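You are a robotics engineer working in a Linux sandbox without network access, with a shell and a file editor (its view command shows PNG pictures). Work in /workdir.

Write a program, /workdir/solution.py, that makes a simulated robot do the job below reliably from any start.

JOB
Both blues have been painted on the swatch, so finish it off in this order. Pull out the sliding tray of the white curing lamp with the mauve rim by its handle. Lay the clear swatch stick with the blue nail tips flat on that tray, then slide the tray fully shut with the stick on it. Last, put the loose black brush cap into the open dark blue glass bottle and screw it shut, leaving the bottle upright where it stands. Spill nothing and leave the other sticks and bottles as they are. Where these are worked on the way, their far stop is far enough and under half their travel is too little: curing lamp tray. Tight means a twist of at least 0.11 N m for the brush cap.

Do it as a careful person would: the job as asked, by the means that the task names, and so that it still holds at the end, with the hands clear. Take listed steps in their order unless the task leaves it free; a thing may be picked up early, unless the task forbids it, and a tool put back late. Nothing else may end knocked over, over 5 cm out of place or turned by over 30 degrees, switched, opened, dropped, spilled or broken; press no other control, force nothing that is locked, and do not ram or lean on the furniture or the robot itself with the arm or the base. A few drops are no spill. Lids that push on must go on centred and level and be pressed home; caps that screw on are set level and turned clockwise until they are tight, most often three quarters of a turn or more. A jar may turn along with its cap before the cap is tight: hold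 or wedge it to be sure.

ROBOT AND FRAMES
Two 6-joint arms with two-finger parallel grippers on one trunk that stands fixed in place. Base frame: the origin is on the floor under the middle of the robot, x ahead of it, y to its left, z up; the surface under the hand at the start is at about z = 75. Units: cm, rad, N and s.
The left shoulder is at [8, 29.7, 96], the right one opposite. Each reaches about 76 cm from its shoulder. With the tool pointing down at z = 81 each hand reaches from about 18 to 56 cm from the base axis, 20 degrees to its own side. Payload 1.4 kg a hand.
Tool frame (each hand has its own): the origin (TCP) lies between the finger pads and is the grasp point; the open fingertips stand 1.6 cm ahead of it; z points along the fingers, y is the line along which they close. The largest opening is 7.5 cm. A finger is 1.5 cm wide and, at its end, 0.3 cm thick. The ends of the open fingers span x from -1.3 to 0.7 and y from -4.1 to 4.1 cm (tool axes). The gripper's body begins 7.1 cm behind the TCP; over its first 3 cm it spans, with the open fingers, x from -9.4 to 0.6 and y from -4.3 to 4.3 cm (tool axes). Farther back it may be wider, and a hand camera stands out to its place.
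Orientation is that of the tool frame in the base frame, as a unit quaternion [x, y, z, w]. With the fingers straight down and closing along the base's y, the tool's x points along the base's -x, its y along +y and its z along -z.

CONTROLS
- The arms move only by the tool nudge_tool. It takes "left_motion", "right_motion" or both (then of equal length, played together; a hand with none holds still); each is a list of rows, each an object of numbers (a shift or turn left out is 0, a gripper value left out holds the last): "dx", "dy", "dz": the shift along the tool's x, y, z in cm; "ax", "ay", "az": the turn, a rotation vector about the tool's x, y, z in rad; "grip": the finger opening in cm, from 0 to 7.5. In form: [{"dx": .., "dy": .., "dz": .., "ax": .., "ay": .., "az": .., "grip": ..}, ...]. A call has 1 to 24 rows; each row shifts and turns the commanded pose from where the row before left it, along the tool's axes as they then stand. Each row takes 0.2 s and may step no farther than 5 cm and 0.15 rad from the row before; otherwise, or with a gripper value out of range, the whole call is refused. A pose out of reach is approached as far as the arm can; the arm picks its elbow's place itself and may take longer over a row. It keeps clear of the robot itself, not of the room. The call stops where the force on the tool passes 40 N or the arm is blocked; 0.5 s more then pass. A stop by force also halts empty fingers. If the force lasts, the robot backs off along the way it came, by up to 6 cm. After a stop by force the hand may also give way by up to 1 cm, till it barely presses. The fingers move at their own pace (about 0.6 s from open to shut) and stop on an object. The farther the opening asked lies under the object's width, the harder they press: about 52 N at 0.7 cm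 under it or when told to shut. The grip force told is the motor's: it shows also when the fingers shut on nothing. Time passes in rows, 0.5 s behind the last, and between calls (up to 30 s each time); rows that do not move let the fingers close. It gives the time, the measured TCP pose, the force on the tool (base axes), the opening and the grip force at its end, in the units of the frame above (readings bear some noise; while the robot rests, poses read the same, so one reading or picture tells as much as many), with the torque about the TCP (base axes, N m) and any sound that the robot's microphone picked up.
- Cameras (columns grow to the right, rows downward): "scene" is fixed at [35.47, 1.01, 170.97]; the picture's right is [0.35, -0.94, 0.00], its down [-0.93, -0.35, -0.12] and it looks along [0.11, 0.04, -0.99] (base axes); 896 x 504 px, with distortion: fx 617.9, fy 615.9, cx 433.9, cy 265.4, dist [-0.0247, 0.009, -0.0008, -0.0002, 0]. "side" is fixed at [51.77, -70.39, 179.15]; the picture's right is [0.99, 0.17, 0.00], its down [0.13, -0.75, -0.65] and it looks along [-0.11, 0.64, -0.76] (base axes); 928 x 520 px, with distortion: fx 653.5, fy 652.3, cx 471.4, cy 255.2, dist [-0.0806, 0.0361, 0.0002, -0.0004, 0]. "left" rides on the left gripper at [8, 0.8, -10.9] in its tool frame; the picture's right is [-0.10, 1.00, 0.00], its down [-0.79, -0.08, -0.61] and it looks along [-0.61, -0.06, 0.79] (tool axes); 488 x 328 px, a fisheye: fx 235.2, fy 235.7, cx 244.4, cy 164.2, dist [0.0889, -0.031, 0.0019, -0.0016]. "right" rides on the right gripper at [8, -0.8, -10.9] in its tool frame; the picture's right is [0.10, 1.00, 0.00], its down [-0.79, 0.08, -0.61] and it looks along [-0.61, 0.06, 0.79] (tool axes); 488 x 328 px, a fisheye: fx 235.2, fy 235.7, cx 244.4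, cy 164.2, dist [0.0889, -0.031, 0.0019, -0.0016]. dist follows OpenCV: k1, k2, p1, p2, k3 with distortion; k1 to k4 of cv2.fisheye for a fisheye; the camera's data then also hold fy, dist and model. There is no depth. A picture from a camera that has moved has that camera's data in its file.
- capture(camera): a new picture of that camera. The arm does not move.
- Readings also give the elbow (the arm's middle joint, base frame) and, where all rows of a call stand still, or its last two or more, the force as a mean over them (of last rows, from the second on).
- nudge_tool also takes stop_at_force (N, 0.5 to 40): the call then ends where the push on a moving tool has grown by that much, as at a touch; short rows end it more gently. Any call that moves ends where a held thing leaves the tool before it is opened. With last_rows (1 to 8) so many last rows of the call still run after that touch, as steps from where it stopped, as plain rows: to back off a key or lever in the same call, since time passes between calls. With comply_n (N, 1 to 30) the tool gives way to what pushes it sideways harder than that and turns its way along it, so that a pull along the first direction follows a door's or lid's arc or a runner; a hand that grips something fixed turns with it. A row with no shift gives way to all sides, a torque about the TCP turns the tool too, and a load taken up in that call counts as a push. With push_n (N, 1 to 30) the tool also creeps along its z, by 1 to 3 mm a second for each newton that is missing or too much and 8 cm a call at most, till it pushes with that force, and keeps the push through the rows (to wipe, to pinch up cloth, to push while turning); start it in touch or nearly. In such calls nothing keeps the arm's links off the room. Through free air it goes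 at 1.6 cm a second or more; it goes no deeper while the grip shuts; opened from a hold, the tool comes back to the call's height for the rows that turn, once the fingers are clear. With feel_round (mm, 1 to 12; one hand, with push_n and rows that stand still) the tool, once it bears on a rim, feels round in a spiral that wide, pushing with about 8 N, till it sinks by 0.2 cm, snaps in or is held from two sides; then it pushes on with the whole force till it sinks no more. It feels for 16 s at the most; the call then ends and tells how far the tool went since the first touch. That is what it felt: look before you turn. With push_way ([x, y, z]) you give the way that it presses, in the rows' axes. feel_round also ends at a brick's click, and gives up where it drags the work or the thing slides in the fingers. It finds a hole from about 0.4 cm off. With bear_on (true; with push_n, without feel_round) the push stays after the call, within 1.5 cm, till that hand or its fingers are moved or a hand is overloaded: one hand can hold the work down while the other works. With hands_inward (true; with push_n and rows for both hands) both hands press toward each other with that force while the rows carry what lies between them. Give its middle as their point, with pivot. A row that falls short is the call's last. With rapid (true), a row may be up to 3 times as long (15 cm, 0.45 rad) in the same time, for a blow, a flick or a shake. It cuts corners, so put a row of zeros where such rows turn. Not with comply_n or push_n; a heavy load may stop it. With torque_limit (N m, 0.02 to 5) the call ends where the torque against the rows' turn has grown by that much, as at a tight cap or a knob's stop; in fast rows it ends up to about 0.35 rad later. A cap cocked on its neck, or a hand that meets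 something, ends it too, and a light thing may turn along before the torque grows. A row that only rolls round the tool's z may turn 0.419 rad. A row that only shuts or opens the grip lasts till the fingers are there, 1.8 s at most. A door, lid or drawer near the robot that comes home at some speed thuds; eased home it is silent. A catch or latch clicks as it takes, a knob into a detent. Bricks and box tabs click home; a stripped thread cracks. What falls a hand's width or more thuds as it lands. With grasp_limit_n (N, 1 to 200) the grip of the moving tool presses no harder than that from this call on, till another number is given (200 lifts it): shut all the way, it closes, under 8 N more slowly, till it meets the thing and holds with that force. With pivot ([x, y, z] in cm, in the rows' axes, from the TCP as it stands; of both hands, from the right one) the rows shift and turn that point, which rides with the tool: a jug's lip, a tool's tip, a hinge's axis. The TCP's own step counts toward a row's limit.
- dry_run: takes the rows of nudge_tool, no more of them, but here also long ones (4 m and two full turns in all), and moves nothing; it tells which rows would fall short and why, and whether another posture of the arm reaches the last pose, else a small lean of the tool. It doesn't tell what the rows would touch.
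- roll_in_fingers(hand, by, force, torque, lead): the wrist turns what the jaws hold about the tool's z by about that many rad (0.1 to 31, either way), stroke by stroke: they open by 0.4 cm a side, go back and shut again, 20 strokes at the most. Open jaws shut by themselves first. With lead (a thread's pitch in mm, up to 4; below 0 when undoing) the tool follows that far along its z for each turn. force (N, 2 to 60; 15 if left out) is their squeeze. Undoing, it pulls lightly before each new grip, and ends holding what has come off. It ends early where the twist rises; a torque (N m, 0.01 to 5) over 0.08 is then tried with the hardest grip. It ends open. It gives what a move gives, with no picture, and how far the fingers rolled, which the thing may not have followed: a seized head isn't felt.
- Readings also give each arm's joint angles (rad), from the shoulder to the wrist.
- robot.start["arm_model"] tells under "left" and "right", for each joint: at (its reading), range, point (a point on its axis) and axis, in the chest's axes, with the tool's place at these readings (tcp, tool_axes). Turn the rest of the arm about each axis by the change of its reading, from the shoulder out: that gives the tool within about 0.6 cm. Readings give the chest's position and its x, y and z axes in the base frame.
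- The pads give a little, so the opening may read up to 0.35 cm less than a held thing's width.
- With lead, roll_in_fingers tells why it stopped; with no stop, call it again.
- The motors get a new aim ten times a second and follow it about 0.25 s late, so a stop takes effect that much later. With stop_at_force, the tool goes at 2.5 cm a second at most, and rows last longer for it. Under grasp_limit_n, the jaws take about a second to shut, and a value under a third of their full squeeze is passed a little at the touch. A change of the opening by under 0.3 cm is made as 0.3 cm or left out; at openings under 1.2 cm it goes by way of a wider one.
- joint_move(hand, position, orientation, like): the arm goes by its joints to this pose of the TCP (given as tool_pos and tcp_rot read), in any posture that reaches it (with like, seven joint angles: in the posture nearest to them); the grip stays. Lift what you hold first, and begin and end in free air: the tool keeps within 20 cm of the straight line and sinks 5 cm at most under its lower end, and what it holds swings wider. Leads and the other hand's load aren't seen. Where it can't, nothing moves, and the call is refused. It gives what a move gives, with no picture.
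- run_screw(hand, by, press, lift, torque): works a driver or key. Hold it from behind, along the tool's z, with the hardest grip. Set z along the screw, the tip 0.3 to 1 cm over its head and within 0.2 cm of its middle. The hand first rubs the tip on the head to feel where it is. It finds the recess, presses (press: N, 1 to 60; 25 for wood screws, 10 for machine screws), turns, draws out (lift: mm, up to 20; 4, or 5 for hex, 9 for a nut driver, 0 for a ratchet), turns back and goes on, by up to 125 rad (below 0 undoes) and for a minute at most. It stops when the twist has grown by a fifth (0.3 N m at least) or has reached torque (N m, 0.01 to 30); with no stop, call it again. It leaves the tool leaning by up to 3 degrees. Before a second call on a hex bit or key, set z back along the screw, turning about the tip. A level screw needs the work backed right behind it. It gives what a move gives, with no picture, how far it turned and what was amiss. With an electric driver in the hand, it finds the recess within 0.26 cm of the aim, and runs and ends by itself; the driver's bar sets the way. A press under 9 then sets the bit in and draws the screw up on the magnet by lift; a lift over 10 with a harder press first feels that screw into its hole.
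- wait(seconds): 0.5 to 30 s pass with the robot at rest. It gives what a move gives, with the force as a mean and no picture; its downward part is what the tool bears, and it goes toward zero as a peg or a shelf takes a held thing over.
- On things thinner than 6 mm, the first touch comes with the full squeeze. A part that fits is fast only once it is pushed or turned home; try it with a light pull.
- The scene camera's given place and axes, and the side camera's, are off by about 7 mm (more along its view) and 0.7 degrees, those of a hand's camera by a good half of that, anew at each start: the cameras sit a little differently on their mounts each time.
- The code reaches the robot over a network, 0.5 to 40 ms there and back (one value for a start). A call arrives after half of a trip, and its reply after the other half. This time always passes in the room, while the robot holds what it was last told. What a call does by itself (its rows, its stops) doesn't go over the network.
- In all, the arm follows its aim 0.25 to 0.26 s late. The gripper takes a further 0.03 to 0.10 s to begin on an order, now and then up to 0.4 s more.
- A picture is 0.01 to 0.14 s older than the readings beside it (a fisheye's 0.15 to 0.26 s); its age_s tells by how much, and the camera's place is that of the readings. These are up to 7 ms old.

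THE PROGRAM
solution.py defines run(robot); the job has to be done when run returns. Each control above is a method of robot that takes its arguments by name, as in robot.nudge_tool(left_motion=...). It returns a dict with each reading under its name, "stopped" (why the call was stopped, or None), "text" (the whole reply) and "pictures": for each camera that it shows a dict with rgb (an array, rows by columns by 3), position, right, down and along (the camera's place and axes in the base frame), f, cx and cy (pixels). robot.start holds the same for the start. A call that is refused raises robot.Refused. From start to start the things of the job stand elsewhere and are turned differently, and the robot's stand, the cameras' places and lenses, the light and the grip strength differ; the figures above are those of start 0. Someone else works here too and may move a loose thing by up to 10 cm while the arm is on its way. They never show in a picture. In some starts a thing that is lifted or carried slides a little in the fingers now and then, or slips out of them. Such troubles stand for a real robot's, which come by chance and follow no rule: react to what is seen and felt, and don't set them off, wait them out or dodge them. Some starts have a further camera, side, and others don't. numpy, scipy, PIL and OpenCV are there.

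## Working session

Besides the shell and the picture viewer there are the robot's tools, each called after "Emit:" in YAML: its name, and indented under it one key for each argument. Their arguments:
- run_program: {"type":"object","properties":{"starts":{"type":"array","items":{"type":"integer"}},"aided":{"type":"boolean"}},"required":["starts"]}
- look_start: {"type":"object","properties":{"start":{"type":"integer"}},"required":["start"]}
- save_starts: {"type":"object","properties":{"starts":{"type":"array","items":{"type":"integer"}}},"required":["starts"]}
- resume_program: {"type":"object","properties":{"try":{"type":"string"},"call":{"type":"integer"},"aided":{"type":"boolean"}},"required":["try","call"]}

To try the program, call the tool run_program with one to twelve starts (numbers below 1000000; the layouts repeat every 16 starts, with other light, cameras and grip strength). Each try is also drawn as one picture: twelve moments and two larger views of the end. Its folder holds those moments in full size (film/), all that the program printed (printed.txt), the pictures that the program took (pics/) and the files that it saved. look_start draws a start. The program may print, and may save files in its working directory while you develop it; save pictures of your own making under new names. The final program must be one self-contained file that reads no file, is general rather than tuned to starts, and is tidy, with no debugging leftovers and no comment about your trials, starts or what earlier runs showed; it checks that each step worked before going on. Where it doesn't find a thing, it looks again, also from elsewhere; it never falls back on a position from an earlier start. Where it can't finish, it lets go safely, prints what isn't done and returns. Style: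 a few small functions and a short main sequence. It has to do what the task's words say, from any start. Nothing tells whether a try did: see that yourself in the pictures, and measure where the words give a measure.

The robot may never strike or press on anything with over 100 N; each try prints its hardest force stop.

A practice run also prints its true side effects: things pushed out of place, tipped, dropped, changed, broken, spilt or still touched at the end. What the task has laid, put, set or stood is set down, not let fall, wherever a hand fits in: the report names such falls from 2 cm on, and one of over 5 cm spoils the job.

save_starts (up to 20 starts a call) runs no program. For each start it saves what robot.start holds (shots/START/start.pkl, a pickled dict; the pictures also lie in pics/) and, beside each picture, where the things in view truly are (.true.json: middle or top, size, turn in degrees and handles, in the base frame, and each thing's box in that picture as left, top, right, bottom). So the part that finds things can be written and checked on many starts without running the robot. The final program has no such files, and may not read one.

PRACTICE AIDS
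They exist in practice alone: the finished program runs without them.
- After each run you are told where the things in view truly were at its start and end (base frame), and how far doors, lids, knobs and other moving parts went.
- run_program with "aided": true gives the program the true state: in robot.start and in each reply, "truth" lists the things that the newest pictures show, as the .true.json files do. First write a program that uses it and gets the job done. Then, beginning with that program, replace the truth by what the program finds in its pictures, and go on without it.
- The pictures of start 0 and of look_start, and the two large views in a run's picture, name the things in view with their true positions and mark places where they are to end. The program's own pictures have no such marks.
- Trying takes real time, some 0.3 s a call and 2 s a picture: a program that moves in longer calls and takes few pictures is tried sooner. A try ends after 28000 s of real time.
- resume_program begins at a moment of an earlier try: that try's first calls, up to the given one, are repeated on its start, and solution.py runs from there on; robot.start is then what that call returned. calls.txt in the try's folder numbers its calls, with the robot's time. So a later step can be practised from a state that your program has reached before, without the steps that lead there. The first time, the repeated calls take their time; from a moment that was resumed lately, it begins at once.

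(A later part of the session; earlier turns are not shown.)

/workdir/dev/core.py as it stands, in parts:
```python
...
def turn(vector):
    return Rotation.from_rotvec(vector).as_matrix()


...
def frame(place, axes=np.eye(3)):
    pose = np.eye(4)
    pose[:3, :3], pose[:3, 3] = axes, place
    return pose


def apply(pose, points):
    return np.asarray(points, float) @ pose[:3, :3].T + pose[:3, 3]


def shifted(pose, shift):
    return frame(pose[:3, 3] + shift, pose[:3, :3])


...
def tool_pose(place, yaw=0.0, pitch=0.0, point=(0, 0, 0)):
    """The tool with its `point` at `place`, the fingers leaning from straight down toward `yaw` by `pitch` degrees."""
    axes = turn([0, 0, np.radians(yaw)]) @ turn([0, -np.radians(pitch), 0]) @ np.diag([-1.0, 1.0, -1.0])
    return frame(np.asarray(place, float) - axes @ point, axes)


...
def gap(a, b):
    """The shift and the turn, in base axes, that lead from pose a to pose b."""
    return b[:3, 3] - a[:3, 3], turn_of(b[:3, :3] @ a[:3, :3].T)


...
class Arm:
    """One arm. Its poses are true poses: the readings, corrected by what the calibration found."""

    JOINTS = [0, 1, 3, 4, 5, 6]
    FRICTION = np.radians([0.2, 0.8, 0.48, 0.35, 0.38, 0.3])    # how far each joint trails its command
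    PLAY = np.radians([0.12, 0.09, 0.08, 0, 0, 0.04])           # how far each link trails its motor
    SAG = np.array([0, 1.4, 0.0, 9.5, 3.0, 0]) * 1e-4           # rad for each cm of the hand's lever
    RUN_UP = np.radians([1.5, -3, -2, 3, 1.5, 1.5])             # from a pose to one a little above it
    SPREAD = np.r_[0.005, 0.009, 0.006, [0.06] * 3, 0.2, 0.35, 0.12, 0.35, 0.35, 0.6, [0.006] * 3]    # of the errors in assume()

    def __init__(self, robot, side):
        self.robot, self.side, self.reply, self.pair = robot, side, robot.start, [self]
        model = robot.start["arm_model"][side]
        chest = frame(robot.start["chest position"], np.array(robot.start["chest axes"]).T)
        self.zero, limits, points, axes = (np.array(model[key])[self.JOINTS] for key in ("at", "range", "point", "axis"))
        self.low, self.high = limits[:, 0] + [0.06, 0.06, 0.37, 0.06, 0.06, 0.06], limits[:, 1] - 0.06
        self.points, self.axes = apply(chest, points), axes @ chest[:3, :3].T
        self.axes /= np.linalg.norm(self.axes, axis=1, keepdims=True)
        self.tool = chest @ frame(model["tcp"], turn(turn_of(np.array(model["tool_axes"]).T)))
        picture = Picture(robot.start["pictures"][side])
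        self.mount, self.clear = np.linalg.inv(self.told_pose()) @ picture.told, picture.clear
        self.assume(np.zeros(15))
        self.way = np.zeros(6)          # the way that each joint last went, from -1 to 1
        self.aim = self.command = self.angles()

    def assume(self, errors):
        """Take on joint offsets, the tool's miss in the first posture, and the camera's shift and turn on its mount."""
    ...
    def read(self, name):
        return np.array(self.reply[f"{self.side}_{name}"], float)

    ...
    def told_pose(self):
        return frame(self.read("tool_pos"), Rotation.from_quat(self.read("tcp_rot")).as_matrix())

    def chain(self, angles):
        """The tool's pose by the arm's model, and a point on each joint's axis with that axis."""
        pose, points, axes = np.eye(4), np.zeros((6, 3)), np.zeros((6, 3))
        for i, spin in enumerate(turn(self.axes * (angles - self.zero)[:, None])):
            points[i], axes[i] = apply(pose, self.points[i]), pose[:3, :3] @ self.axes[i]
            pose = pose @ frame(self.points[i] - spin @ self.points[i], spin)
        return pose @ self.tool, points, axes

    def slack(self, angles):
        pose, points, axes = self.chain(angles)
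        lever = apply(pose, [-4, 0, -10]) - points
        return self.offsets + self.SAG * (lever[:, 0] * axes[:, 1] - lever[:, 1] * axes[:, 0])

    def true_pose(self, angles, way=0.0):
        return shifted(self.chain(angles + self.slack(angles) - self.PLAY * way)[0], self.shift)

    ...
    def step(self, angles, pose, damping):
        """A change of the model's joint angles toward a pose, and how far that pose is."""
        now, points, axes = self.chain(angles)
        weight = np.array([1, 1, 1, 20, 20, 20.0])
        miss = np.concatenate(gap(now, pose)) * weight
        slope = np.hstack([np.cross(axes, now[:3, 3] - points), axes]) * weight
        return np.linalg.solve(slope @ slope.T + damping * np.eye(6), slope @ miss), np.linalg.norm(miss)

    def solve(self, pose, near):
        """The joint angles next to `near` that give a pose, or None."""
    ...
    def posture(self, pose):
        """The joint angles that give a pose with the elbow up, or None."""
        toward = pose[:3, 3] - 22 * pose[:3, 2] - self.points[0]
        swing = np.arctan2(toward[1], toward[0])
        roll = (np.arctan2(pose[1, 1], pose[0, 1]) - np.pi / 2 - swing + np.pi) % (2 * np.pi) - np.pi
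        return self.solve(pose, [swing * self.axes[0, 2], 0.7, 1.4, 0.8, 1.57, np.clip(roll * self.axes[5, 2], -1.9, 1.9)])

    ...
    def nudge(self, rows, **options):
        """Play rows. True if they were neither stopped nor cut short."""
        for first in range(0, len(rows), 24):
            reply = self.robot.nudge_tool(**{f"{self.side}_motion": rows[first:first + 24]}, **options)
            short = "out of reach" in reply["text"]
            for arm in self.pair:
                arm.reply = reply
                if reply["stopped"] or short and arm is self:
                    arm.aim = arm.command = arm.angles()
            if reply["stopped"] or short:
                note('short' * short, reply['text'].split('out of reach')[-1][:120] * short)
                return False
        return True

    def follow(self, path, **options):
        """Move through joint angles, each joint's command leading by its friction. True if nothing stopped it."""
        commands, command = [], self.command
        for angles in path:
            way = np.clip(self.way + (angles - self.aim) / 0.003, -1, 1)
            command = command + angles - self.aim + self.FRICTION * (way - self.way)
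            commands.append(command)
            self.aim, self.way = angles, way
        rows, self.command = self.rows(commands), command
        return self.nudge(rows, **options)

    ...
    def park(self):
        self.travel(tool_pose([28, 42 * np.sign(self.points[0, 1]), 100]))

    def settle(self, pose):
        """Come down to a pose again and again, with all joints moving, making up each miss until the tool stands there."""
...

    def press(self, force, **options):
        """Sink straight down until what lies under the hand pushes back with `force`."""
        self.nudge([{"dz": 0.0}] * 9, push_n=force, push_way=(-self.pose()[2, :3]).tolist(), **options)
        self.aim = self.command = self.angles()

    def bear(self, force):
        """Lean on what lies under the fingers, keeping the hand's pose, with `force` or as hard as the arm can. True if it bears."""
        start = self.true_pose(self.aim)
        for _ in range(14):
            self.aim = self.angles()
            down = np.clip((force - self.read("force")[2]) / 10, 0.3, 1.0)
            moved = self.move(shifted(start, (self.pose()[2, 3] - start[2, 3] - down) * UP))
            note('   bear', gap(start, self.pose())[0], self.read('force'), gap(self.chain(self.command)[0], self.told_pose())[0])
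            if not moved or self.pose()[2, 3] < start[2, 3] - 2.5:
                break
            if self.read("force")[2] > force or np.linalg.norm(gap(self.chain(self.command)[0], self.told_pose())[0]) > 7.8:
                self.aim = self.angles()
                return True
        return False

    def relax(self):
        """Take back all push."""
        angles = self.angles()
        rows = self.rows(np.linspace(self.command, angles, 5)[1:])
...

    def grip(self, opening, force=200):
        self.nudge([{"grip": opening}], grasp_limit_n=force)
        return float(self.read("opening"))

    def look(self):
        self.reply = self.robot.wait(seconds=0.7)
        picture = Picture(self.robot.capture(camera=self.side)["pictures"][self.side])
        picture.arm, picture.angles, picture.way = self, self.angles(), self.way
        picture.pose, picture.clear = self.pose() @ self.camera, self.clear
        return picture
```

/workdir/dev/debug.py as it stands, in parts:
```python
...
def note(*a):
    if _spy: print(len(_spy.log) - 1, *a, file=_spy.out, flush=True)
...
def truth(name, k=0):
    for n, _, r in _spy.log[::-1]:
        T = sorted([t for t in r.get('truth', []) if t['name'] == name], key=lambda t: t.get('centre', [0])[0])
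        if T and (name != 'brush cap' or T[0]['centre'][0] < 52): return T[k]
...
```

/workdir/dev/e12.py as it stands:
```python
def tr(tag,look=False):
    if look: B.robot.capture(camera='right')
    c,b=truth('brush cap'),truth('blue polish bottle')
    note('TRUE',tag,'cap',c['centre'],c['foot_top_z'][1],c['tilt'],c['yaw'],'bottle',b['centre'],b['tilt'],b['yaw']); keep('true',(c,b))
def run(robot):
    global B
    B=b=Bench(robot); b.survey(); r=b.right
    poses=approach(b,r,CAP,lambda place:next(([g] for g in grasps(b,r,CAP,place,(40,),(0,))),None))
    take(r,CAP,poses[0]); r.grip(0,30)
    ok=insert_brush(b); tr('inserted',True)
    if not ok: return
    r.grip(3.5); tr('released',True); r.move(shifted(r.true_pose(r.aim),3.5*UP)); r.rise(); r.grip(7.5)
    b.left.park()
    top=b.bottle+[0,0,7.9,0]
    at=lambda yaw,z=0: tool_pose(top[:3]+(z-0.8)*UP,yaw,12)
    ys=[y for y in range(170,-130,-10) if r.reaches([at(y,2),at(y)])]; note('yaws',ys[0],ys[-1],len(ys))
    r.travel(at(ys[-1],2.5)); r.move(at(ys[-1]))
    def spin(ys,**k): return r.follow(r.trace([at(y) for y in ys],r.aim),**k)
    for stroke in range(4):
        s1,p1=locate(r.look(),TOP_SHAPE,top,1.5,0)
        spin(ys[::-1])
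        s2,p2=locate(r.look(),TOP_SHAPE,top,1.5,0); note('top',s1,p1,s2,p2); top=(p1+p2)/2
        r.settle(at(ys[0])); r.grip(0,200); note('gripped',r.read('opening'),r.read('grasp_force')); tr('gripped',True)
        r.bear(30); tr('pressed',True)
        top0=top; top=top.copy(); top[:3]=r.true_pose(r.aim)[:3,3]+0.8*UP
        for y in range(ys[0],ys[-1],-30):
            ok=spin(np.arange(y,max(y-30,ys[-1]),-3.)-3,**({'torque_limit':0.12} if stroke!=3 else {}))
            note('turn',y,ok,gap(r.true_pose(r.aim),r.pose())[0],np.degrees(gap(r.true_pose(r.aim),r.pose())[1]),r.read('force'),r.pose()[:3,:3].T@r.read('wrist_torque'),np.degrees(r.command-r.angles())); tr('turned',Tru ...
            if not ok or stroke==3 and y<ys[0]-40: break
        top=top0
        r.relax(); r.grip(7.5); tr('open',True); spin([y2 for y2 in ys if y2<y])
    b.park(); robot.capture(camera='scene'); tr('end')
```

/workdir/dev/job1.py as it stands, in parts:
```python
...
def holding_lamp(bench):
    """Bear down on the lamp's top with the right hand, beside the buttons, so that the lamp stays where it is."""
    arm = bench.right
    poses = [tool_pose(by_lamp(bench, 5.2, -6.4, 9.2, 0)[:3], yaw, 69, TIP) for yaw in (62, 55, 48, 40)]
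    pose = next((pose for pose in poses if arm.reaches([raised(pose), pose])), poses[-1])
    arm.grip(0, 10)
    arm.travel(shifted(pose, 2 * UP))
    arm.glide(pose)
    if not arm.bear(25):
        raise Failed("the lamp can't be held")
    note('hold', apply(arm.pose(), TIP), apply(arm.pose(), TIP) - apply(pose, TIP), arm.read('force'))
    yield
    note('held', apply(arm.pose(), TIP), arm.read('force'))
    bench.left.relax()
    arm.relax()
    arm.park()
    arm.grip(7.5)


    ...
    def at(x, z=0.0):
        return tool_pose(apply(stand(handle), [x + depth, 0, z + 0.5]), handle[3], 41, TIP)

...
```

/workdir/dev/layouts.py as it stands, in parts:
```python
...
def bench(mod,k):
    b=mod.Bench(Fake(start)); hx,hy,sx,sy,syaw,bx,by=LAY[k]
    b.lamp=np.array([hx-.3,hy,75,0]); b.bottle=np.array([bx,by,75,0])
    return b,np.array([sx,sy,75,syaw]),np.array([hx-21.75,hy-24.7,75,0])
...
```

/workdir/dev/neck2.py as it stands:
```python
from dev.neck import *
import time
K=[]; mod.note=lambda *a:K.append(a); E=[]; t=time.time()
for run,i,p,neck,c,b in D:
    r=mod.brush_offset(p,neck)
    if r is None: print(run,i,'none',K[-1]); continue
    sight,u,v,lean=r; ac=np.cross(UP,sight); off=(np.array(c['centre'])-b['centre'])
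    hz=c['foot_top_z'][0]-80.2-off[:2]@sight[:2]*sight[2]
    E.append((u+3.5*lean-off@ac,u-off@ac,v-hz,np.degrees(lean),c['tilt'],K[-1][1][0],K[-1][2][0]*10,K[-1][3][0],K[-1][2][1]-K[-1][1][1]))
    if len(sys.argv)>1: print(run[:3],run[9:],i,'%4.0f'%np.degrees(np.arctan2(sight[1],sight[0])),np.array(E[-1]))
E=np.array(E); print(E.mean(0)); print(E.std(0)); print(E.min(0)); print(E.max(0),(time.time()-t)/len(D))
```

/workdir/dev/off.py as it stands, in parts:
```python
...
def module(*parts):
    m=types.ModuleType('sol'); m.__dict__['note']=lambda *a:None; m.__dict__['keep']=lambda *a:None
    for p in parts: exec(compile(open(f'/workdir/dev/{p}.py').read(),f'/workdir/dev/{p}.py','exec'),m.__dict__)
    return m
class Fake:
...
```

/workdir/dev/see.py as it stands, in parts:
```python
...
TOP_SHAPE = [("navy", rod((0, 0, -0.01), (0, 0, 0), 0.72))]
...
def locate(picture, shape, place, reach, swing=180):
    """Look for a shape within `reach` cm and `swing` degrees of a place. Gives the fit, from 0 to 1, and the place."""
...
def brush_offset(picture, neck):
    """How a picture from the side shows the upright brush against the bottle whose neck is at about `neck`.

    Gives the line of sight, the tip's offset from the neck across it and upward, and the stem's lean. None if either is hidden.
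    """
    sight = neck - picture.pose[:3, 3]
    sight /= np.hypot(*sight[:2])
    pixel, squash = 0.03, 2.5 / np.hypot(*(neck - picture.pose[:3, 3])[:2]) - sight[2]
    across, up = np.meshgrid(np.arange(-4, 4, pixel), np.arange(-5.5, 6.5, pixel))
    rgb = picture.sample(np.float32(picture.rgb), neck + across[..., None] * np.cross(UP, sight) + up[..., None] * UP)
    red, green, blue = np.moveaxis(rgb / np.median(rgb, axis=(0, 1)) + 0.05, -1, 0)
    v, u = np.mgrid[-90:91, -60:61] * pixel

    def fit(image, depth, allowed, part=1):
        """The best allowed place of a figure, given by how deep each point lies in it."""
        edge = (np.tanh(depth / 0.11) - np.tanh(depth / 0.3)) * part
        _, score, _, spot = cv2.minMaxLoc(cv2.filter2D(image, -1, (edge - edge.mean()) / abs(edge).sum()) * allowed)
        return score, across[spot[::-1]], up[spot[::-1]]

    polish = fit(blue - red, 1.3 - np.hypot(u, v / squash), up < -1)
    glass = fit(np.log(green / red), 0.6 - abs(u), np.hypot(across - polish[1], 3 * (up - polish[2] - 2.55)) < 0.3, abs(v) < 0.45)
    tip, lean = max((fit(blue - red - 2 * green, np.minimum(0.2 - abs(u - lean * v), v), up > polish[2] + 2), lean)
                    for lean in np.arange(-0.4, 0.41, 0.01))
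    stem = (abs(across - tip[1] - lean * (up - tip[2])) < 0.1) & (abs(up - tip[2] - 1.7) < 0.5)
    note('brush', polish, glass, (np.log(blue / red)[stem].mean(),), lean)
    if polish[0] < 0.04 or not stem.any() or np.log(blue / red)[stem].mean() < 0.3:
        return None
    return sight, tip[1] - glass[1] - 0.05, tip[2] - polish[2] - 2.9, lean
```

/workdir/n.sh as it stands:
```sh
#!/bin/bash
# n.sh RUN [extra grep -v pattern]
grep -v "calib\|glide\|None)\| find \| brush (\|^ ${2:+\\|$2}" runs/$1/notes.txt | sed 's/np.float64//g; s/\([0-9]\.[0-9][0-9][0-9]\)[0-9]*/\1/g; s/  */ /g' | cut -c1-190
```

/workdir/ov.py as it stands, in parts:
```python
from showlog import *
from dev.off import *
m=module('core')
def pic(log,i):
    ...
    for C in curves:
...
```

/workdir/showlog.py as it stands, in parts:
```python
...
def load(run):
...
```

```bash
cd /workdir && sed -i 's/\[stem\].mean() < 0.3/[stem].mean() < 0.2/' dev/see.py && python3 - <<'EOF'
s=open('dev/core.py').read()
s=s.replace('''    SAG = np.array(''','''    STIFFNESS = np.array([80, 80, 80, 10, 10, 10]) * 100.0      # N cm for each rad that a joint's command leads
    SAG = np.array(''')
s=s.replace('''        self.aim = self.command = self.angles()

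    def assume''','''        self.reset()

    def reset(self):
        """Note that the command is the measured pose."""
        self.aim = self.command = self.angles()
        self.lead = 0.0

    def assume''')
s=s.replace("                    arm.aim = arm.command = arm.angles()\n","                    arm.reset()\n")
s=s.replace('''    def follow(self, path, **options):
        """Move through joint angles, each joint's command leading by its friction. True if nothing stopped it."""
        commands, command = [], self.command
        for angles in path:
            way = np.clip(self.way + (angles - self.aim) / 0.003, -1, 1)
            command = command + angles - self.aim + self.FRICTION * (way - self.way)
            commands.append(command)
            self.aim, self.way = angles, way
''','''    def bearing(self, angles, force):
        """The lead of each joint that has the tool push straight down with `force`, or as hard as the arm can."""
        pose, points, axes = self.chain(angles + self.slack(angles))
        slope = np.cross(axes, pose[:3, 3] - points)
        lead = -slope[:, 2] / self.STIFFNESS
        return lead * min(force, 8.0 / np.linalg.norm(lead @ slope))

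    def follow(self, path, force=0.0, **options):
        """Move through joint angles, bearing down with `force`, each command leading by its friction. True if nothing stopped it."""
        commands, command = [], self.command
        for angles in path:
            way, lead = np.clip(self.way + (angles - self.aim) / 0.003, -1, 1), self.bearing(angles, force)
            command = command + angles - self.aim + self.FRICTION * (way - self.way) + lead - self.lead
            commands.append(command)
            self.aim, self.way, self.lead = angles, way, lead
''')
s=s.replace('''push_way=(-self.pose()[2, :3]).tolist(), **options)
        self.aim = self.command = self.angles()
''','''push_way=(-self.pose()[2, :3]).tolist())
        self.reset()
''').replace("def press(self, force, **options):","def press(self, force):")
i=s.index('    def bear(self'); j=s.index('    def grip(self')
s=s[:i]+'''    def bear(self, force):
        """Lean on what lies under the fingers with `force`. True if it bears."""
        top = self.pose()[2, 3]
        for share in (0.2, 0.4, 0.7, 1):
            moved = self.follow([self.aim], share * force)
            note('   bear', gap(self.true_pose(self.aim), self.pose())[0], np.degrees(gap(self.true_pose(self.aim), self.pose())[1]), self.read('force'), self.read('wrist_torque'), gap(self.chain(self.command)[0], self.told_pose())[0])
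            if not moved or self.pose()[2, 3] < top - 2.5:
                return False
        return True

    def relax(self):
        """Take back all push."""
        rows = self.rows(np.linspace(self.command, self.angles(), 5)[1:])
        self.reset()
        self.way = np.zeros(6)
        self.nudge(rows)

'''+s[j:]
open('dev/core.py','w').write(s)
s=open('dev/job1.py').read()
s=s.replace('arm.bear(25)','arm.bear(7)')
open('dev/job1.py','w').write(s)
s=open('dev/e12.py').read()
i=s.index('    for stroke in range(4)')
s=s[:i]+'''    for stroke in range(3):
        s1,p1=locate(r.look(),TOP_SHAPE,top,1.5,0)
        spin(ys[::-1])
        s2,p2=locate(r.look(),TOP_SHAPE,top,1.5,0); note('top',s1,p1,s2,p2); top=(p1+p2)/2
        r.settle(at(ys[0])); r.grip(0,200); note('gripped',r.read('opening'),r.read('grasp_force')); tr('gripped',True)
        r.bear(27); tr('pressed',True)
        for y in range(ys[0],ys[-1],-20):
            ok=spin(np.arange(y,max(y-20,ys[-1]),-4.)-4,force=27)
            robot.capture(camera='right'); c,bo=truth('brush cap'),truth('blue polish bottle')
            note('turn',y,gap(r.true_pose(r.aim),r.pose())[0],np.degrees(gap(r.true_pose(r.aim),r.pose())[1]),r.read('force'),r.read('wrist_torque'),c['yaw'],bo['yaw'],bo['tilt'],c['foot_top_z'][1],bo['centre'][:2])
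            if not ok: break
        r.relax(); r.grip(7.5); tr('open',True); spin([y2 for y2 in ys if y2<y])
    b.park(); robot.capture(camera='scene'); tr('end')
'''
open('dev/e12.py','w').write(s)
EOF
./b.sh core calib see bench job1 job2 e12
```

```text
(no output)
```

Emit:
run_program:
  starts: [16,21]
  aided: true

```text
start 16: the program ran to its end; ended at 460 s after 317 calls; force stops 0; side effects: none; picture: runs/029_start16/film.png
truly, at the start (base frame, cm): curing lamp tray middle [70.7, 14.5, 76.2], slid to 0.0 (shut 0.0, open 12.5); blue swatch stick middle [45.8, 19.4, 75.2], turned -151.0 degrees; curing lamp bed top [72.0, 14.5, 76.2], turned -90.0 degrees; blue polish bottle middle [46.3, 1.4, 77.6], turned -166.0 degrees; brush cap middle [41.7, -10.2, 75.9], turned -90.0 degrees; practice tip stick middle [51.3, 40.3, 75.2], turned -90.0 degrees; practice tip stick middle [54.4, 40.2, 75.2], turned -92.0 degrees; thirty second button middle [67.5, 18.1, 84.3], slid to -0.0 (shut 0.0, open 0.2); practice tip stick middle [57.5, 39.0, 75.2], turned -89.0 degrees; sixty second button middle [67.5, 14.5, 84.3], slid to -0.0 (shut 0.0, open 0.2); ninety-nine second button middle [67.5, 10.9, 84.3], slid to -0.0 (shut 0.0, open 0.2); dryer fan middle [67.6, 37.5, 83.2], turned to -0.0 degrees (shut 0.0, open 360.0); yellow swatch stick middle [59.5, -2.4, 75.3], turned 179.0 degrees; nail dryer middle [68.0, 37.5, 79.9], turned -90.0 degrees; brush cap middle [57.8, -22.4, 76.0], turned -47.0 degrees; gel curing lamp middle [73.0, 14.5, 79.6], turned -90.0 degrees
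truly, at the end (base frame, cm): curing lamp tray middle [70.7, 14.5, 76.2], slid to 0.0 (shut 0.0, open 12.5); blue swatch stick middle [45.8, 19.4, 75.2], turned -151.0 degrees; curing lamp bed top [72.0, 14.5, 76.2], turned -90.0 degrees; blue polish bottle middle [44.8, 2.3, 77.6], turned 78.0 degrees; practice tip stick middle [51.3, 40.3, 75.2], turned -90.0 degrees; practice tip stick middle [54.4, 40.2, 75.2], turned -92.0 degrees; purple swatch stick middle [57.6, -43.5, 75.3], turned -178.0 degrees; pink swatch stick middle [57.8, -37.2, 75.3], turned -179.0 degrees; orange swatch stick middle [58.2, -40.3, 75.3], turned 178.0 degrees; lint-free wipe middle [55.6, -51.6, 75.0], its own corners [[52.2, -48.7, 75.0], [52.8, -54.9, 75.0], [59.0, -54.5, 75.0], [58.4, -48.3, 75.0]], 100% lying open; practice tip stick middle [57.5, 39.0, 75.2], turned -89.0 degrees; lint-free wipe middle [53.9, -59.1, 75.0], its own corners [[51.1, -55.6, 75.0], [50.5, -61.8, 75.1], [56.7, -62.6, 75.0], [57.3, -56.4, 75.1]], 100% lying open; brush cap middle [57.8, -22.4, 76.0], turned -47.0 degrees; green swatch stick middle [58.1, -26.3, 75.3], turned -177.0 degrees; dryer fan middle [67.6, 37.5, 83.2], turned to -0.0 degrees (shut 0.0, open 360.0); cleanser dispenser lid middle [68.2, -52.5, 85.0], turned to 0.0 degrees (shut 0.0, open 125.0)
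truly, parts that move: curing lamp tray slides from 0 (shut) to 125 (open) mm: 0 at the start, 0 to 0 on the way, 0 at the end; thirty second button slides from 0 (shut) to 2 (open) mm: -0 at the start, -0 to -0 on the way, -0 at the end; sixty second button slides from 0 (shut) to 2 (open) mm: -0 at the start, -0 to -0 on the way, -0 at the end; ninety-nine second button slides from 0 (shut) to 2 (open) mm: -0 at the start, -0 to -0 on the way, -0 at the end; dryer fan turns from 0 (shut) to 360 (open) degrees: -0 at the start, -0 to -0 on the way, -0 at the end; dryer switch turns from -12 (shut) to 12 (open) degrees: -12 at the start, -12 to -12 on the way, -12 at the end; cleanser dispenser lid turns from 0 (shut) to 125 (open) degrees: 0 at the start, 0 to 0 on the way, 0 at the end

start 21: the program ran to its end; ended at 412 s after 214 calls; force stops 0; side effects: polish blue/cap is still touched; picture: runs/029_start21/film.png
truly, at the start (base frame, cm): curing lamp tray middle [70.7, 4.5, 76.2], slid to 0.0 (shut 0.0, open 12.5); blue swatch stick middle [28.2, 13.2, 75.2], turned 93.0 degrees; blue polish bottle middle [31.5, -14.3, 77.6], turned -42.0 degrees; brush cap middle [41.7, -20.2, 75.9], turned -90.0 degrees; yellow swatch stick middle [59.5, -12.4, 75.3], turned 179.0 degrees; practice tip stick middle [51.3, 30.3, 75.2], turned -90.0 degrees; brush cap middle [57.8, -32.4, 76.0], turned -47.0 degrees; practice tip stick middle [54.4, 30.2, 75.2], turned -92.0 degrees; spray bottle middle [61.6, 67.0, 100.5], turned -160.0 degrees; green swatch stick middle [58.1, -36.3, 75.3], turned -177.0 degrees; ninety-nine second button middle [67.5, 0.9, 84.3], slid to -0.0 (shut 0.0, open 0.2); practice tip stick middle [57.5, 29.0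, 75.2], turned -89.0 degrees; sixty second button middle [67.5, 4.5, 84.3], slid to -0.0 (shut 0.0, open 0.2); thirty second button middle [67.5, 8.1, 84.3], slid to -0.0 (shut 0.0, open 0.2); blue gel bottle middle [65.4, -33.9, 77.7], turned -4.0 degrees
truly, at the end (base frame, cm): curing lamp tray middle [70.7, 4.5, 76.2], slid to 0.0 (shut 0.0, open 12.5); blue swatch stick middle [28.2, 13.2, 75.2], turned 93.0 degrees; curing lamp bed top [72.0, 4.5, 76.2], turned -90.0 degrees; blue polish bottle middle [31.5, -14.3, 77.6], turned -42.0 degrees; brush cap middle [31.8, -14.3, 85.2], turned 179.0 degrees; yellow swatch stick middle [59.5, -12.4, 75.3], turned 179.0 degrees; brush cap middle [57.8, -32.4, 76.0], turned -47.0 degrees; green swatch stick middle [58.1, -36.3, 75.3], turned -177.0 degrees; ninety-nine second button middle [67.5, 0.9, 84.3], slid to -0.0 (shut 0.0, open 0.2); blue gel bottle middle [65.4, -33.9, 77.7], turned -4.0 degrees; sixty second button middle [67.5, 4.5, 84.3], slid to -0.0 (shut 0.0, open 0.2); flowered work mat middle [65.8, -33.0, 75.1], turned -90.0 degrees; thirty second button middle [67.5, 8.1, 84.3], slid to -0.0 (shut 0.0, open 0.2); practice tip stick middle [51.3, 30.3, 75.2], turned -90.0 degrees; pink swatch stick middle [57.8, -47.2, 75.3], turned -179.0 degrees; practice tip stick middle [54.4, 30.2, 75.2], turned -92.0 degrees
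truly, parts that move: curing lamp tray slides from 0 (shut) to 125 (open) mm: 0 at the start, 0 to 0 on the way, 0 at the end; ninety-nine second button slides from 0 (shut) to 2 (open) mm: -0 at the start, -0 to -0 on the way, -0 at the end; sixty second button slides from 0 (shut) to 2 (open) mm: -0 at the start, -0 to -0 on the way, -0 at the end; thirty second button slides from 0 (shut) to 2 (open) mm: -0 at the start, -0 to -0 on the way, -0 at the end; dryer fan turns from 0 (shut) to 360 (open) degrees: -0 at the start, -0 to -0 on the way, -0 at the end; dryer switch turns from -12 (shut) to 12 (open) degrees: -12 at the start, -12 to -12 on the way, -12 at the end
```

```bash
cd /workdir && ./n.sh 029_start16 'settle\|side' | tail -72; echo; ./n.sh 029_start21 'side' | tail -75
```

```text
154 lower 2.5 [ 0.07 0.1 -2.19] [ 0.1 -0.1 1.5]
155 lower 3.0 [ 0.07 0.08 -2.65] [0.1 0.2 1.8]
156 lower 3.5 [-0.02 0.1 -3.36] [1.7 0.6 0.3]
157 lower 4.0 [ 0.04 0.06 -3.77] [-0.5 0.1 0.9]
158 lower 4.5 [ 0.01 0.02 -4.27] [-1.1 0. 0.3]
159 lower 5.0 [ 0.03 0.11 -4.63] [-0.1 -0.4 2.3]
160 lower 5.5 [ 0.02 0.12 -4.66] [-2.2 -1.4 4. ]
160 depth 4.705
161 TRUE inserted cap [46.3, 1.4, 79.7] 83.2 1 -180.0 bottle [46.3, 1.4, 77.7] 1 -165.0
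163 TRUE released cap [46.4, 1.5, 79.6] 83.1 0 -180.0 bottle [46.4, 1.5, 77.6] 0 -165.0
169 yaws 140 -70 22
179 top 0.936 [46.3 0.88 82.9 0. ] 0.874 [45.54 1.63 82.9 0. ]
185 gripped 1.79 52.0
186 TRUE gripped cap [46.2, 1.3, 79.7] 83.2 2 -179.0 bottle [46.2, 1.3, 77.7] 2 -165.0
187 bear [-0.16 -0.04 -0.47] [-0.18 0.36 0. ] [-5.2 -3.8 4.7] [-0.03 0.06 0.03] [0.49 0.56 1.34]
188 bear [-0.27 0.13 -0.52] [-0.16 0.35 0.11] [ 7. 4.4 11.3] [-0.2 0.13 0.01] [1.2 1.28 3.24]
189 bear [-0.24 -0.03 -0.84] [0.04 0.29 0.08] [-5.3 -3.9 17.1] [-0.24 0.03 0.03] [2.6 2.04 5.74]
190 bear [-0.21 -0.04 -0.86] [0.08 0.39 0.09] [-5.3 -2. 16.7] [-0.31 0.06 0.01] [2.77 2.12 5.99]
191 TRUE pressed cap [46.2, 1.3, 79.6] 83.2 1 -179.0 bottle [46.2, 1.4, 77.6] 1 -165.0
193 turn 140 [-0.22 -0.05 -0.88] [-0.11 0.63 -0.09] [ 3.8 2.9 15.9] [-0.13 0.16 0.09] 161.0 -166.0 1 83.1 [46.3, 1.4]
195 turn 120 [-0.26 0.02 -0.93] [-0.1 0.59 -0.03] [ 5.8 3.9 14.9] [-0.15 0.18 0.13] 141.0 -167.0 1 83.1 [46.3, 1.3]
197 turn 100 [-0.23 -0.05 -0.94] [-0.17 0.47 0.05] [ 3.8 3.4 14.7] [-0.04 0.2 0.06] 121.0 -168.0 1 83.1 [46.3, 1.3]
199 turn 80 [-0.24 -0.14 -0.99] [-0.15 0.73 0.34] [-5.7 -4.2 13.4] [0.03 0.11 0.08] 101.0 -169.0 1 83.1 [46.3, 1.3]
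201 turn 60 [-0.21 -0.14 -0.97] [-0.16 0.84 -0.11] [ 2.1 1.1 14.2] [0.01 0.15 0.04] 81.0 -170.0 0 83.1 [46.3, 1.3]
203 turn 40 [-0.23 -0.18 -0.98] [-0.3 0.83 -0.2 ] [ 1.6 2. 13.5] [0.09 0.05 0.07] 61.0 -171.0 0 83.1 [46.2, 1.2]
205 turn 20 [-0.23 -0.11 -0.96] [-0.48 1.06 0.18] [-1.1 -0.7 16.8] [ 0.14 -0.06 0.06] 41.0 -172.0 1 83.1 [46.2, 1.2]
207 turn 0 [-0.23 -0.09 -0.97] [-0.31 0.79 -0.36] [-1. -1.7 15.9] [ 0.17 -0.05 0.08] 21.0 -173.0 0 83.0 [46.2, 1.2]
209 turn -20 [-0.19 -0.08 -0.99] [-0.42 0.93 -0.27] [ 2.3 0.8 17.1] [ 0.11 -0.1 0.05] 1.0 -173.0 1 83.0 [46.2, 1.3]
211 turn -40 [-0.19 -0.14 -1.02] [-0.57 1.09 -0.25] [-6.8 -5.2 16. ] [ 0.08 -0.21 0.02] -19.0 -174.0 1 83.0 [46.2, 1.3]
213 turn -60 [-0.22 -0.05 -1.03] [-0.41 0.98 -0.16] [-2.7 -1.4 17.8] [ 0.05 -0.23 0.05] -31.0 -174.0 1 83.0 [46.2, 1.3]
216 TRUE open cap [46.2, 1.3, 79.5] 83.0 0 -31.0 bottle [46.2, 1.3, 77.6] 0 -174.0
223 top 0.281 [45.67 1.76 82.9 0. ] 0.932 [45.42 1.34 82.9 0. ]
232 gripped 1.72 52.3
233 TRUE gripped cap [46.2, 1.3, 79.5] 83.0 1 -31.0 bottle [46.2, 1.3, 77.7] 1 -174.0
234 bear [-0.1 0.03 -0.01] [-0.25 0.13 0.1 ] [-9.7 -8. 5.5] [ 0.02 -0.12 -0.05] [0.3 0.53 1.55]
235 bear [-0.11 0.15 -0.11] [-0.29 0.14 -0.12] [ 0.6 0.7 12.3] [-0.04 -0.15 -0.02] [1.09 1.19 3.41]
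236 bear [-0.11 0.1 -0.31] [-0.4 0.41 -0.08] [-3.7 -2.1 18.7] [ 0.01 -0.24 -0.03] [2.44 2.07 6.03]
237 bear [-0.12 0.06 -0.34] [-0.32 0.27 0.12] [-3.9 -1.4 18.1] [-0.05 -0.25 -0.04] [2.58 2.13 6.29]
238 TRUE pressed cap [46.2, 1.3, 79.5] 83.0 1 -31.0 bottle [46.2, 1.3, 77.6] 1 -174.0
240 turn 140 [-0.07 0.06 -0.43] [-0.35 0.33 0.16] [-4. -2.8 15.9] [ 0. -0.23 0.09] -51.0 -175.0 0 83.0 [46.2, 1.3]
242 turn 120 [ 0.03 0.09 -0.43] [-0.44 -0.21 0.22] [ 3.4 2.9 15.6] [-0.21 0.07 0.04] -71.0 -175.0 0 82.9 [46.2, 1.3]
244 turn 100 [ 0.16 0.06 -0.45] [-0.63 -0.28 0.29] [-2.2 -2.3 14.3] [-0.21 0.12 0.06] -91.0 -175.0 0 82.9 [46.2, 1.3]
246 turn 80 [ 0.27 -0.04 -0.44] [-0.72 -0.39 0.22] [ 1.9 1.5 15.1] [-0.24 0.13 0.05] -111.0 -176.0 1 83.0 [46.2, 1.2]
248 turn 60 [ 0.29 -0.08 -0.44] [-0.87 -0.55 -0.32] [ 1.6 0.5 14.6] [-0.2 0.2 0.08] -132.0 -177.0 1 83.0 [46.2, 1.2]
250 turn 40 [ 0.32 -0.29 -0.49] [-1.01 -0.48 -0.29] [-2.8 -2.1 15.1] [-0.08 0.13 0.06] -152.0 -178.0 1 83.0 [46.1, 1.2]
252 turn 20 [ 0.35 -0.33 -0.47] [-1.25 -0.11 -0.24] [-2. -2.5 17.7] [-0.06 0.23 0.07] -172.0 -179.0 1 82.9 [46.1, 1.2]
254 turn 0 [ 0.35 -0.44 -0.46] [-1.06 0.32 -0.54] [ 4.4 2. 18.3] [-0.08 0.31 0.09] 168.0 -180.0 1 82.9 [46.1, 1.2]
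256 turn -20 [ 0.22 -0.51 -0.5 ] [-1.3 0.27 -0.22] [-1.3 -3.7 17.7] [0.05 0.19 0.04] 148.0 180.0 1 82.9 [46.1, 1.2]
258 turn -40 [ 0.13 -0.59 -0.49] [-1.39 0.75 -0.4 ] [-4. -4.5 17.5] [0.11 0.07 0.1 ] 128.0 179.0 1 82.9 [46.1, 1.2]
260 turn -60 [ 0.1 -0.63 -0.48] [-1.28 0.86 -0.73] [ 2.7 0.3 18.8] [0.04 0.1 0.08] 115.0 178.0 1 82.9 [46.1, 1.2]
263 TRUE open cap [46.1, 1.1, 79.3] 82.8 0 115.0 bottle [46.1, 1.1, 77.6] 0 178.0
270 top 0.536 [45.53 1.47 82.9 0. ] 0.791 [45.51 1.05 82.9 0. ]
277 gripped 1.76 51.4
278 TRUE gripped cap [46.1, 1.1, 79.3] 82.8 0 115.0 bottle [46.1, 1.1, 77.6] 0 178.0
279 bear [-0.07 -0.02 -0.12] [-0.12 0.22 -0.02] [-7.8 -5.3 6.4] [-0.04 -0.16 -0.06] [0.33 0.39 1.48]
280 bear [-0.13 0.07 -0.24] [-0.49 0.46 0.04] [-7.4 -5.1 10. ] [ 0.01 -0.14 -0.01] [1.09 1.03 3.3 ]
281 bear [-0.12 0.08 -0.41] [-0.46 0.58 0.05] [-1.9 -1.6 18.7] [-0.04 -0.21 -0.06] [2.44 1.95 5.93]
282 bear [-0.15 0.04 -0.45] [-0.34 0.53 0.14] [-4.7 -3.4 18.4] [-0.06 -0.28 -0.05] [2.58 2.03 6.22]
283 TRUE pressed cap [46.1, 1.1, 79.3] 82.8 1 115.0 bottle [46.1, 1.1, 77.6] 0 178.0
285 turn 140 [-0.13 0.04 -0.54] [-0.51 0.58 0.1 ] [-5.4 -3.1 15.3] [-0.07 -0.25 0.04] 95.0 178.0 0 82.8 [46.1, 1.1]
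287 turn 120 [-0.04 0.07 -0.53] [-0.57 0.22 0.03] [ 2.4 2. 16.6] [-0.17 0.11 0.11] 75.0 177.0 0 82.8 [46.1, 1.1]
289 turn 100 [ 0.02 0.07 -0.54] [-0.64 0.29 0.19] [ 5.2 4.4 16.4] [-0.22 0.22 0.03] 55.0 177.0 0 82.8 [46.0, 1.1]
291 turn 80 [ 0.07 0.03 -0.55] [-0.64 0.18 0.22] [-0.7 -0.3 15.3] [-0.12 0.23 0.11] 35.0 176.0 0 82.8 [46.0, 1.1]
293 turn 60 [ 0.14 -0.09 -0.54] [-0.76 0.1 -0.05] [ 4.7 3.9 16.3] [-0.17 0.21 0.1 ] 15.0 175.0 1 82.8 [46.0, 1.0]
295 turn 40 [-0.07 -0.19 -0.55] [-1.41 0.25 0.28] [ 0.8 0.5 15.8] [0.03 0.14 0.12] -5.0 167.0 1 82.8 [45.9, 0.8]
297 turn 20 [-0.22 -0.46 -0.54] [-1.65 1.42 0.32] [ 2.5 1.3 17.3] [ 0.12 -0.02 0.11] -25.0 149.0 1 82.8 [45.5, 0.7]
299 turn 0 [-0.59 -0.37 -0.55] [-1.52 2.19 0.59] [-5.6 -4.2 17.3] [ 0.07 -0.09 0.14] -45.0 130.0 1 82.8 [45.0, 1.0]
301 turn -20 [-0.8 -0.11 -0.54] [-0.56 2.48 0.75] [-1.8 -0.4 18.3] [ 0.02 -0.19 0.11] -65.0 110.0 1 82.8 [44.8, 1.4]
303 turn -40 [-0.86 0.27 -0.57] [-0.12 2.5 0.95] [-4.5 -1.9 18.4] [-0.04 -0.2 0.08] -84.0 91.0 1 82.8 [44.8, 2.0]
305 turn -60 [-0.86 0.5 -0.57] [0.41 2.44 0.78] [-4.8 -2.6 17.2] [-0.07 -0.22 0.07] -96.0 79.0 1 82.8 [44.8, 2.3]
308 TRUE open cap [44.8, 2.3, 79.2] 82.7 0 -97.0 bottle [44.8, 2.3, 77.6] 0 78.0
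317 TRUE end cap [44.8, 2.3, 79.2] 82.7 0 -97.0 bottle [44.8, 2.3, 77.6] 0 78.0

65 approach brush cap 0.731 [ 40.12 -20.29 75. 0. ] [ 40. -20.13 75. -2.5 ]
72 touch [0.16 0.04 0.05] [-4.5 -1.1 8.3]
73 took 1.77 14.4 [0.4 0.08 0.12]
90 miss [-0.03 0.22 0.49] offset [0.09 0.25 2.17] lean -0.591
90 TRUE measured cap [31.5, -14.1, 85.9] 89.4 2 180.0 bottle [31.5, -14.3, 77.6] 0 -42.0
91 settle [-1.42 -0.24 3. ]
92 settle [-0.58 -0.04 -0.49]
104 miss [-0.07 -0.03 -0.1 ] offset [-0.06 -0.06 0.52] lean -0.396
104 TRUE measured cap [31.4, -14.4, 84.3] 87.9 1 -180.0 bottle [31.5, -14.3, 77.6] 0 -42.0
105 settle [-1.02 -0.39 0.08]
106 settle [-1.04 0.89 0.27]
107 settle [ 1.62 -2.18 -1.1 ]
108 settle [-1.71 -0.7 -2.7 ]
109 settle [ 0.22 -1.29 1.08]
110 settle [ 0.21 -0.79 -1.3 ]
111 settle [-1.11 0.18 -0.42]
112 settle [ 0.08 -1.08 -0.21]
113 lower 0.5 [ 0.03 0.06 -0.47] [-0.3 1. 1.4]
114 lower 1.0 [ 0.09 0.01 -0.7 ] [-0.1 0.5 2. ]
115 lower 1.5 [ 0.18 0.18 -0.69] [-2.1 1. 4.5]
115 depth 0.713
128 miss [ 0.22 -0.05 0.1 ] offset [0.53 0.23 1.43] lean 0.685
128 TRUE measured cap [31.9, -14.2, 85.2] 88.8 3 180.0 bottle [31.5, -14.3, 77.6] 0 -42.0
129 settle [-0.1 -0.63 -0.51]
141 miss [-0.21 0.04 -0.1 ] offset [-0.32 0.09 0.46] lean 3.492e-15
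141 TRUE measured cap [31.2, -14.2, 84.3] 87.8 1 -180.0 bottle [31.5, -14.3, 77.6] 0 -42.0
142 settle [-0.36 0.17 0.37]
143 lower 0.5 [ 0.01 0.03 -0.57] [0. 0. 2.6]
144 lower 1.0 [ 0.07 0.1 -0.55] [-0.4 0.3 3.4]
144 depth 0.515
157 miss [ 0.12 -0.04 -0.02] offset [0.43 0.07 1.24] lean -0.202
157 TRUE measured cap [31.9, -14.3, 85.0] 88.6 2 180.0 bottle [31.5, -14.3, 77.6] 0 -42.0
158 settle [-0.16 -1.09 1.03]
159 settle [ 0.8 0.41 -0.78]
160 settle [-1.86 -1.18 -0.47]
161 settle [ 0.41 -0.58 -0.38]
162 settle [ 0.02 -0.43 -0.76]
174 miss [-0.11 -0.05 -0.13] offset [-0.18 -0.03 0.52] lean -0.897
174 TRUE measured cap [31.3, -14.3, 84.3] 87.9 1 -180.0 bottle [31.5, -14.3, 77.6] 0 -42.0
175 settle [-0.45 -0.39 -1.17]
176 lower 0.5 [ 0.01 0.05 -0.46] [-0.7 0.1 1.9]
177 lower 1.0 [ 0.07 0.13 -0.72] [-3.4 1.5 4.1]
178 lower 1.5 [ 0.1 0.24 -0.73] [-2.4 -0.4 2.6]
178 depth 0.843
191 miss [0.17 0.08 0.13] offset [0.58 0.34 1.49] lean -0.217
191 TRUE measured cap [32.0, -14.1, 85.3] 88.8 2 180.0 bottle [31.5, -14.3, 77.6] 0 -42.0
192 settle [-0.57 -1.43 -0.5 ]
193 settle [ 0.73 0.03 -0.31]
194 settle [-0.36 -0.15 -0.89]
206 miss [-0.2 -0.01 -0.07] offset [-0.22 -0.04 0.57] lean -0.902
206 TRUE measured cap [31.3, -14.3, 84.4] 87.9 1 180.0 bottle [31.5, -14.3, 77.6] 0 -42.0
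207 settle [-0.14 -0.64 -1.07]
208 settle [-1.52 -1.45 -0.48]
209 settle [-0.15 -0.53 -1.07]
210 lower 0.5 [ 0.08 0.05 -0.38] [0. 2. 1.2]
211 lower 1.0 [ 0.13 0.01 -0.65] [0.8 0.6 3.9]
212 lower 1.5 [ 0.19 0.19 -0.66] [-1.5 -0.1 4.6]
212 depth 0.763
214 TRUE inserted cap [31.8, -14.3, 85.2] 88.8 2 179.0 bottle [31.5, -14.3, 77.6] 0 -42.0
```

```bash
cd /workdir && cat > dev/jq.py <<'EOF'
import sys; sys.path.insert(0,'/workdir')
from ov import *
log=load(sys.argv[1]); side=sys.argv[2]
a=m.Arm(Fake(log[0][2]),side); q=a.angles(); C=a.chain(q)[0]; c=q.copy()
want=[range(*map(int,x.split('-'))) for x in sys.argv[3:]]
for i,(n,k,r) in enumerate(log):
    if n not in('nudge_tool','wait'): continue
    rows=k.get(side+'_motion'); c0=c.copy()
    for w in rows or []:
        C=C@m.frame([w.get(x,0) for x in('dx','dy','dz')],m.turn([w.get(x,0) for x in('ax','ay','az')]))
        for _ in range(6): c=c+a.step(c,C,.05)[0]
    a.reply=r; q0=q; q=a.angles()
    if r.get('stopped') and rows or 'push_n' in k and rows: C=a.chain(q)[0]; c=q.copy()
    if rows and any(i in w for w in want): print(i,len(rows),'dc',np.degrees(c-c0),'dq',np.degrees(q-q0),'c-q',np.degrees(c-q))
EOF
python3 dev/jq.py 029_start21 right 111-117 142-146 175-180 | sed 's/  */ /g'; python3 - <<'EOF'
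import sys; sys.path.insert(0,'/workdir')
from dev.layouts import *
mod=module('core','calib','see','bench','job1','job2')
for k in (0,5,11,15,4):
    b,_,_=bench(mod,k); r=b.right
    P=mod.tool_pose(b.bottle[:3]+5.8*mod.UP,-75,-50,mod.BRUSH); q=r.posture(P)
    print(k,q,np.degrees(r.solve(mod.shifted(P,mod.UP),q)-q))
    T,pts,ax=r.chain(q); lever=mod.apply(T,[-4,0,-10])-pts; print('   gravity lever',lever[:,0]*ax[:,1]-lever[:,1]*ax[:,0], 'tip move per deg', np.round(np.cross(ax,mod.apply(T,mod.BRUSH)-pts)*np.pi/180,2).tolist())
EOF
```

```text
111 8 dc [-0.13 0.34 -0.06 -0.07 -0.29 -0.17] dq [-0.35 0.62 -0.24 -0.02 -0.47 -0.53] c-q [-0.21 -0.39 0.19 0.66 -0.55 -0.32]
112 8 dc [ 0.15 -0.15 0.13 -0.05 0.09 0.26] dq [ 0.28 -0.04 0.15 -0.04 0.01 0.34] c-q [-0.34 -0.5 0.17 0.64 -0.47 -0.41]
113 3 dc [-0. 0.85 0.21 -1.07 0. -0. ] dq [-0.13 0.8 0.27 -1.17 -0.05 -0.02] c-q [-0.21 -0.45 0.11 0.74 -0.42 -0.39]
114 3 dc [ 0. 0.87 0.19 -1.06 0. 0. ] dq [-0.21 0.66 -0. -0.43 -0.31 -0.11] c-q [-0.01 -0.24 0.3 0.11 -0.11 -0.28]
115 3 dc [ 0. 0.88 0.17 -1.05 0. 0. ] dq [-0.11 0.83 0.05 -0.49 -1.62 -0.14] c-q [ 0.11 -0.19 0.42 -0.45 1.51 -0.14]
116 1 dc [-0. -4.54 -1.62 4.3 -0. 0. ] dq [ 0.21 -3.04 -0.65 2.67 0.88 0.1 ] c-q [-0.11 -1.69 -0.55 1.19 0.63 -0.24]
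142 8 dc [-0.08 0.18 -0.63 0.53 0.02 -0.11] dq [-0.24 0.29 -0.81 0.51 -0.06 -0.25] c-q [-0.04 -0.55 0.02 0.89 -0.39 -0.28]
143 3 dc [-0. 0.85 0.21 -1.07 0. -0. ] dq [ 0.08 0.9 0.33 -1.32 -0.12 -0. ] c-q [-0.11 -0.6 -0.1 1.15 -0.27 -0.28]
144 3 dc [ 0. 0.87 0.19 -1.06 0. 0. ] dq [-0.11 0.55 -0.13 -0.02 -0.88 -0.23] c-q [-0.01 -0.28 0.22 0.11 0.61 -0.05]
145 1 dc [ 0. -3.66 -1.46 3.26 -0. -0. ] dq [ 0.08 -2.23 -0.76 2.32 0.55 0.07] c-q [-0.08 -1.7 -0.48 1.05 0.07 -0.12]
175 8 dc [ 0.1 -0.06 -0.33 0.29 -0.03 0.14] dq [ 0.2 -0.48 -0.27 -0.02 0.15 0.41] c-q [-0.26 -0.31 -0.06 1.02 -0.56 -0.55]
176 3 dc [-0. 0.85 0.22 -1.07 0. -0. ] dq [ 0.03 0.96 0.31 -1.25 -0.02 -0.08] c-q [-0.29 -0.42 -0.15 1.2 -0.54 -0.47]
177 3 dc [ 0. 0.86 0.2 -1.06 0. 0. ] dq [-0.05 0.97 -0.05 -0.56 -0.74 -0.11] c-q [-0.24 -0.52 0.1 0.7 0.2 -0.36]
178 3 dc [ 0. 0.88 0.18 -1.06 0. 0. ] dq [-0.05 0.48 0.09 -0.3 -0.93 0.04] c-q [-0.19 -0.12 0.18 -0.06 1.13 -0.39]
179 1 dc [-0. -4.53 -1.65 4.32 0. -0. ] dq [ 0.04 -3.15 -0.71 2.57 0.73 0.38] c-q [-0.23 -1.49 -0.76 1.69 0.39 -0.77]
0 [0.34 0.94 1.27 0.84 0.7  1.69] [ 0.   -0.96 -0.62  1.58  0.    0.  ]
   gravity lever [ 0.   45.68 24.42  1.16  5.3  -0.01] tip move per deg [[-0.55, 0.71, 0.0], [-0.25, -0.09, -0.81], [-0.5, -0.18, -0.44], [-0.34, -0.12, -0.04], [0.1, -0.21, -0.28], [0.0, 0.0, 0.0]]
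5 [-0.    0.48  2.12  0.84  0.74  1.17] [-0.   -1.6  -0.53  2.12  0.   -0.  ]
   gravity lever [ 0.   26.35 14.12 -3.58  4.92 -0.  ] tip move per deg [[-0.27, 0.45, 0.0], [-0.27, 0.0, -0.41], [-0.67, 0.0, -0.2], [-0.36, 0.0, 0.11], [-0.08, -0.25, -0.26], [0.0, 0.0, 0.0]]
11 [-0.34  0.6   1.97  1.17  0.89  0.75] [ 0.   -1.49 -0.43  1.92  0.   -0.  ]
   gravity lever [ 0.   25.89 11.08 -7.22  3.62 -0.  ] tip move per deg [[-0.09, 0.43, 0.0], [-0.25, 0.09, -0.34], [-0.61, 0.22, -0.08], [-0.32, 0.12, 0.24], [-0.22, -0.23, -0.19], [0.0, 0.0, 0.0]]
15 [-0.16  0.87  1.44  1.29  0.79  0.96] [ 0.   -1.09 -0.5   1.59  0.   -0.  ]
   gravity lever [ 0.   36.97 16.82 -5.4   4.39 -0.  ] tip move per deg [[-0.16, 0.64, 0.0], [-0.26, 0.04, -0.57], [-0.55, 0.09, -0.22], [-0.35, 0.06, 0.17], [-0.15, -0.24, -0.23], [0.0, 0.0, 0.0]]
4 [0.22 0.45 2.16 0.58 0.7  1.51] [-0.   -1.62 -0.56  2.18  0.   -0.  ]
   gravity lever [ 0.   28.6  17.12 -0.54  5.33 -0.  ] tip move per deg [[-0.39, 0.45, 0.0], [-0.26, -0.06, -0.49], [-0.66, -0.15, -0.29], [-0.36, -0.08, 0.02], [0.04, -0.23, -0.28], [0.0, 0.0, 0.0]]
```

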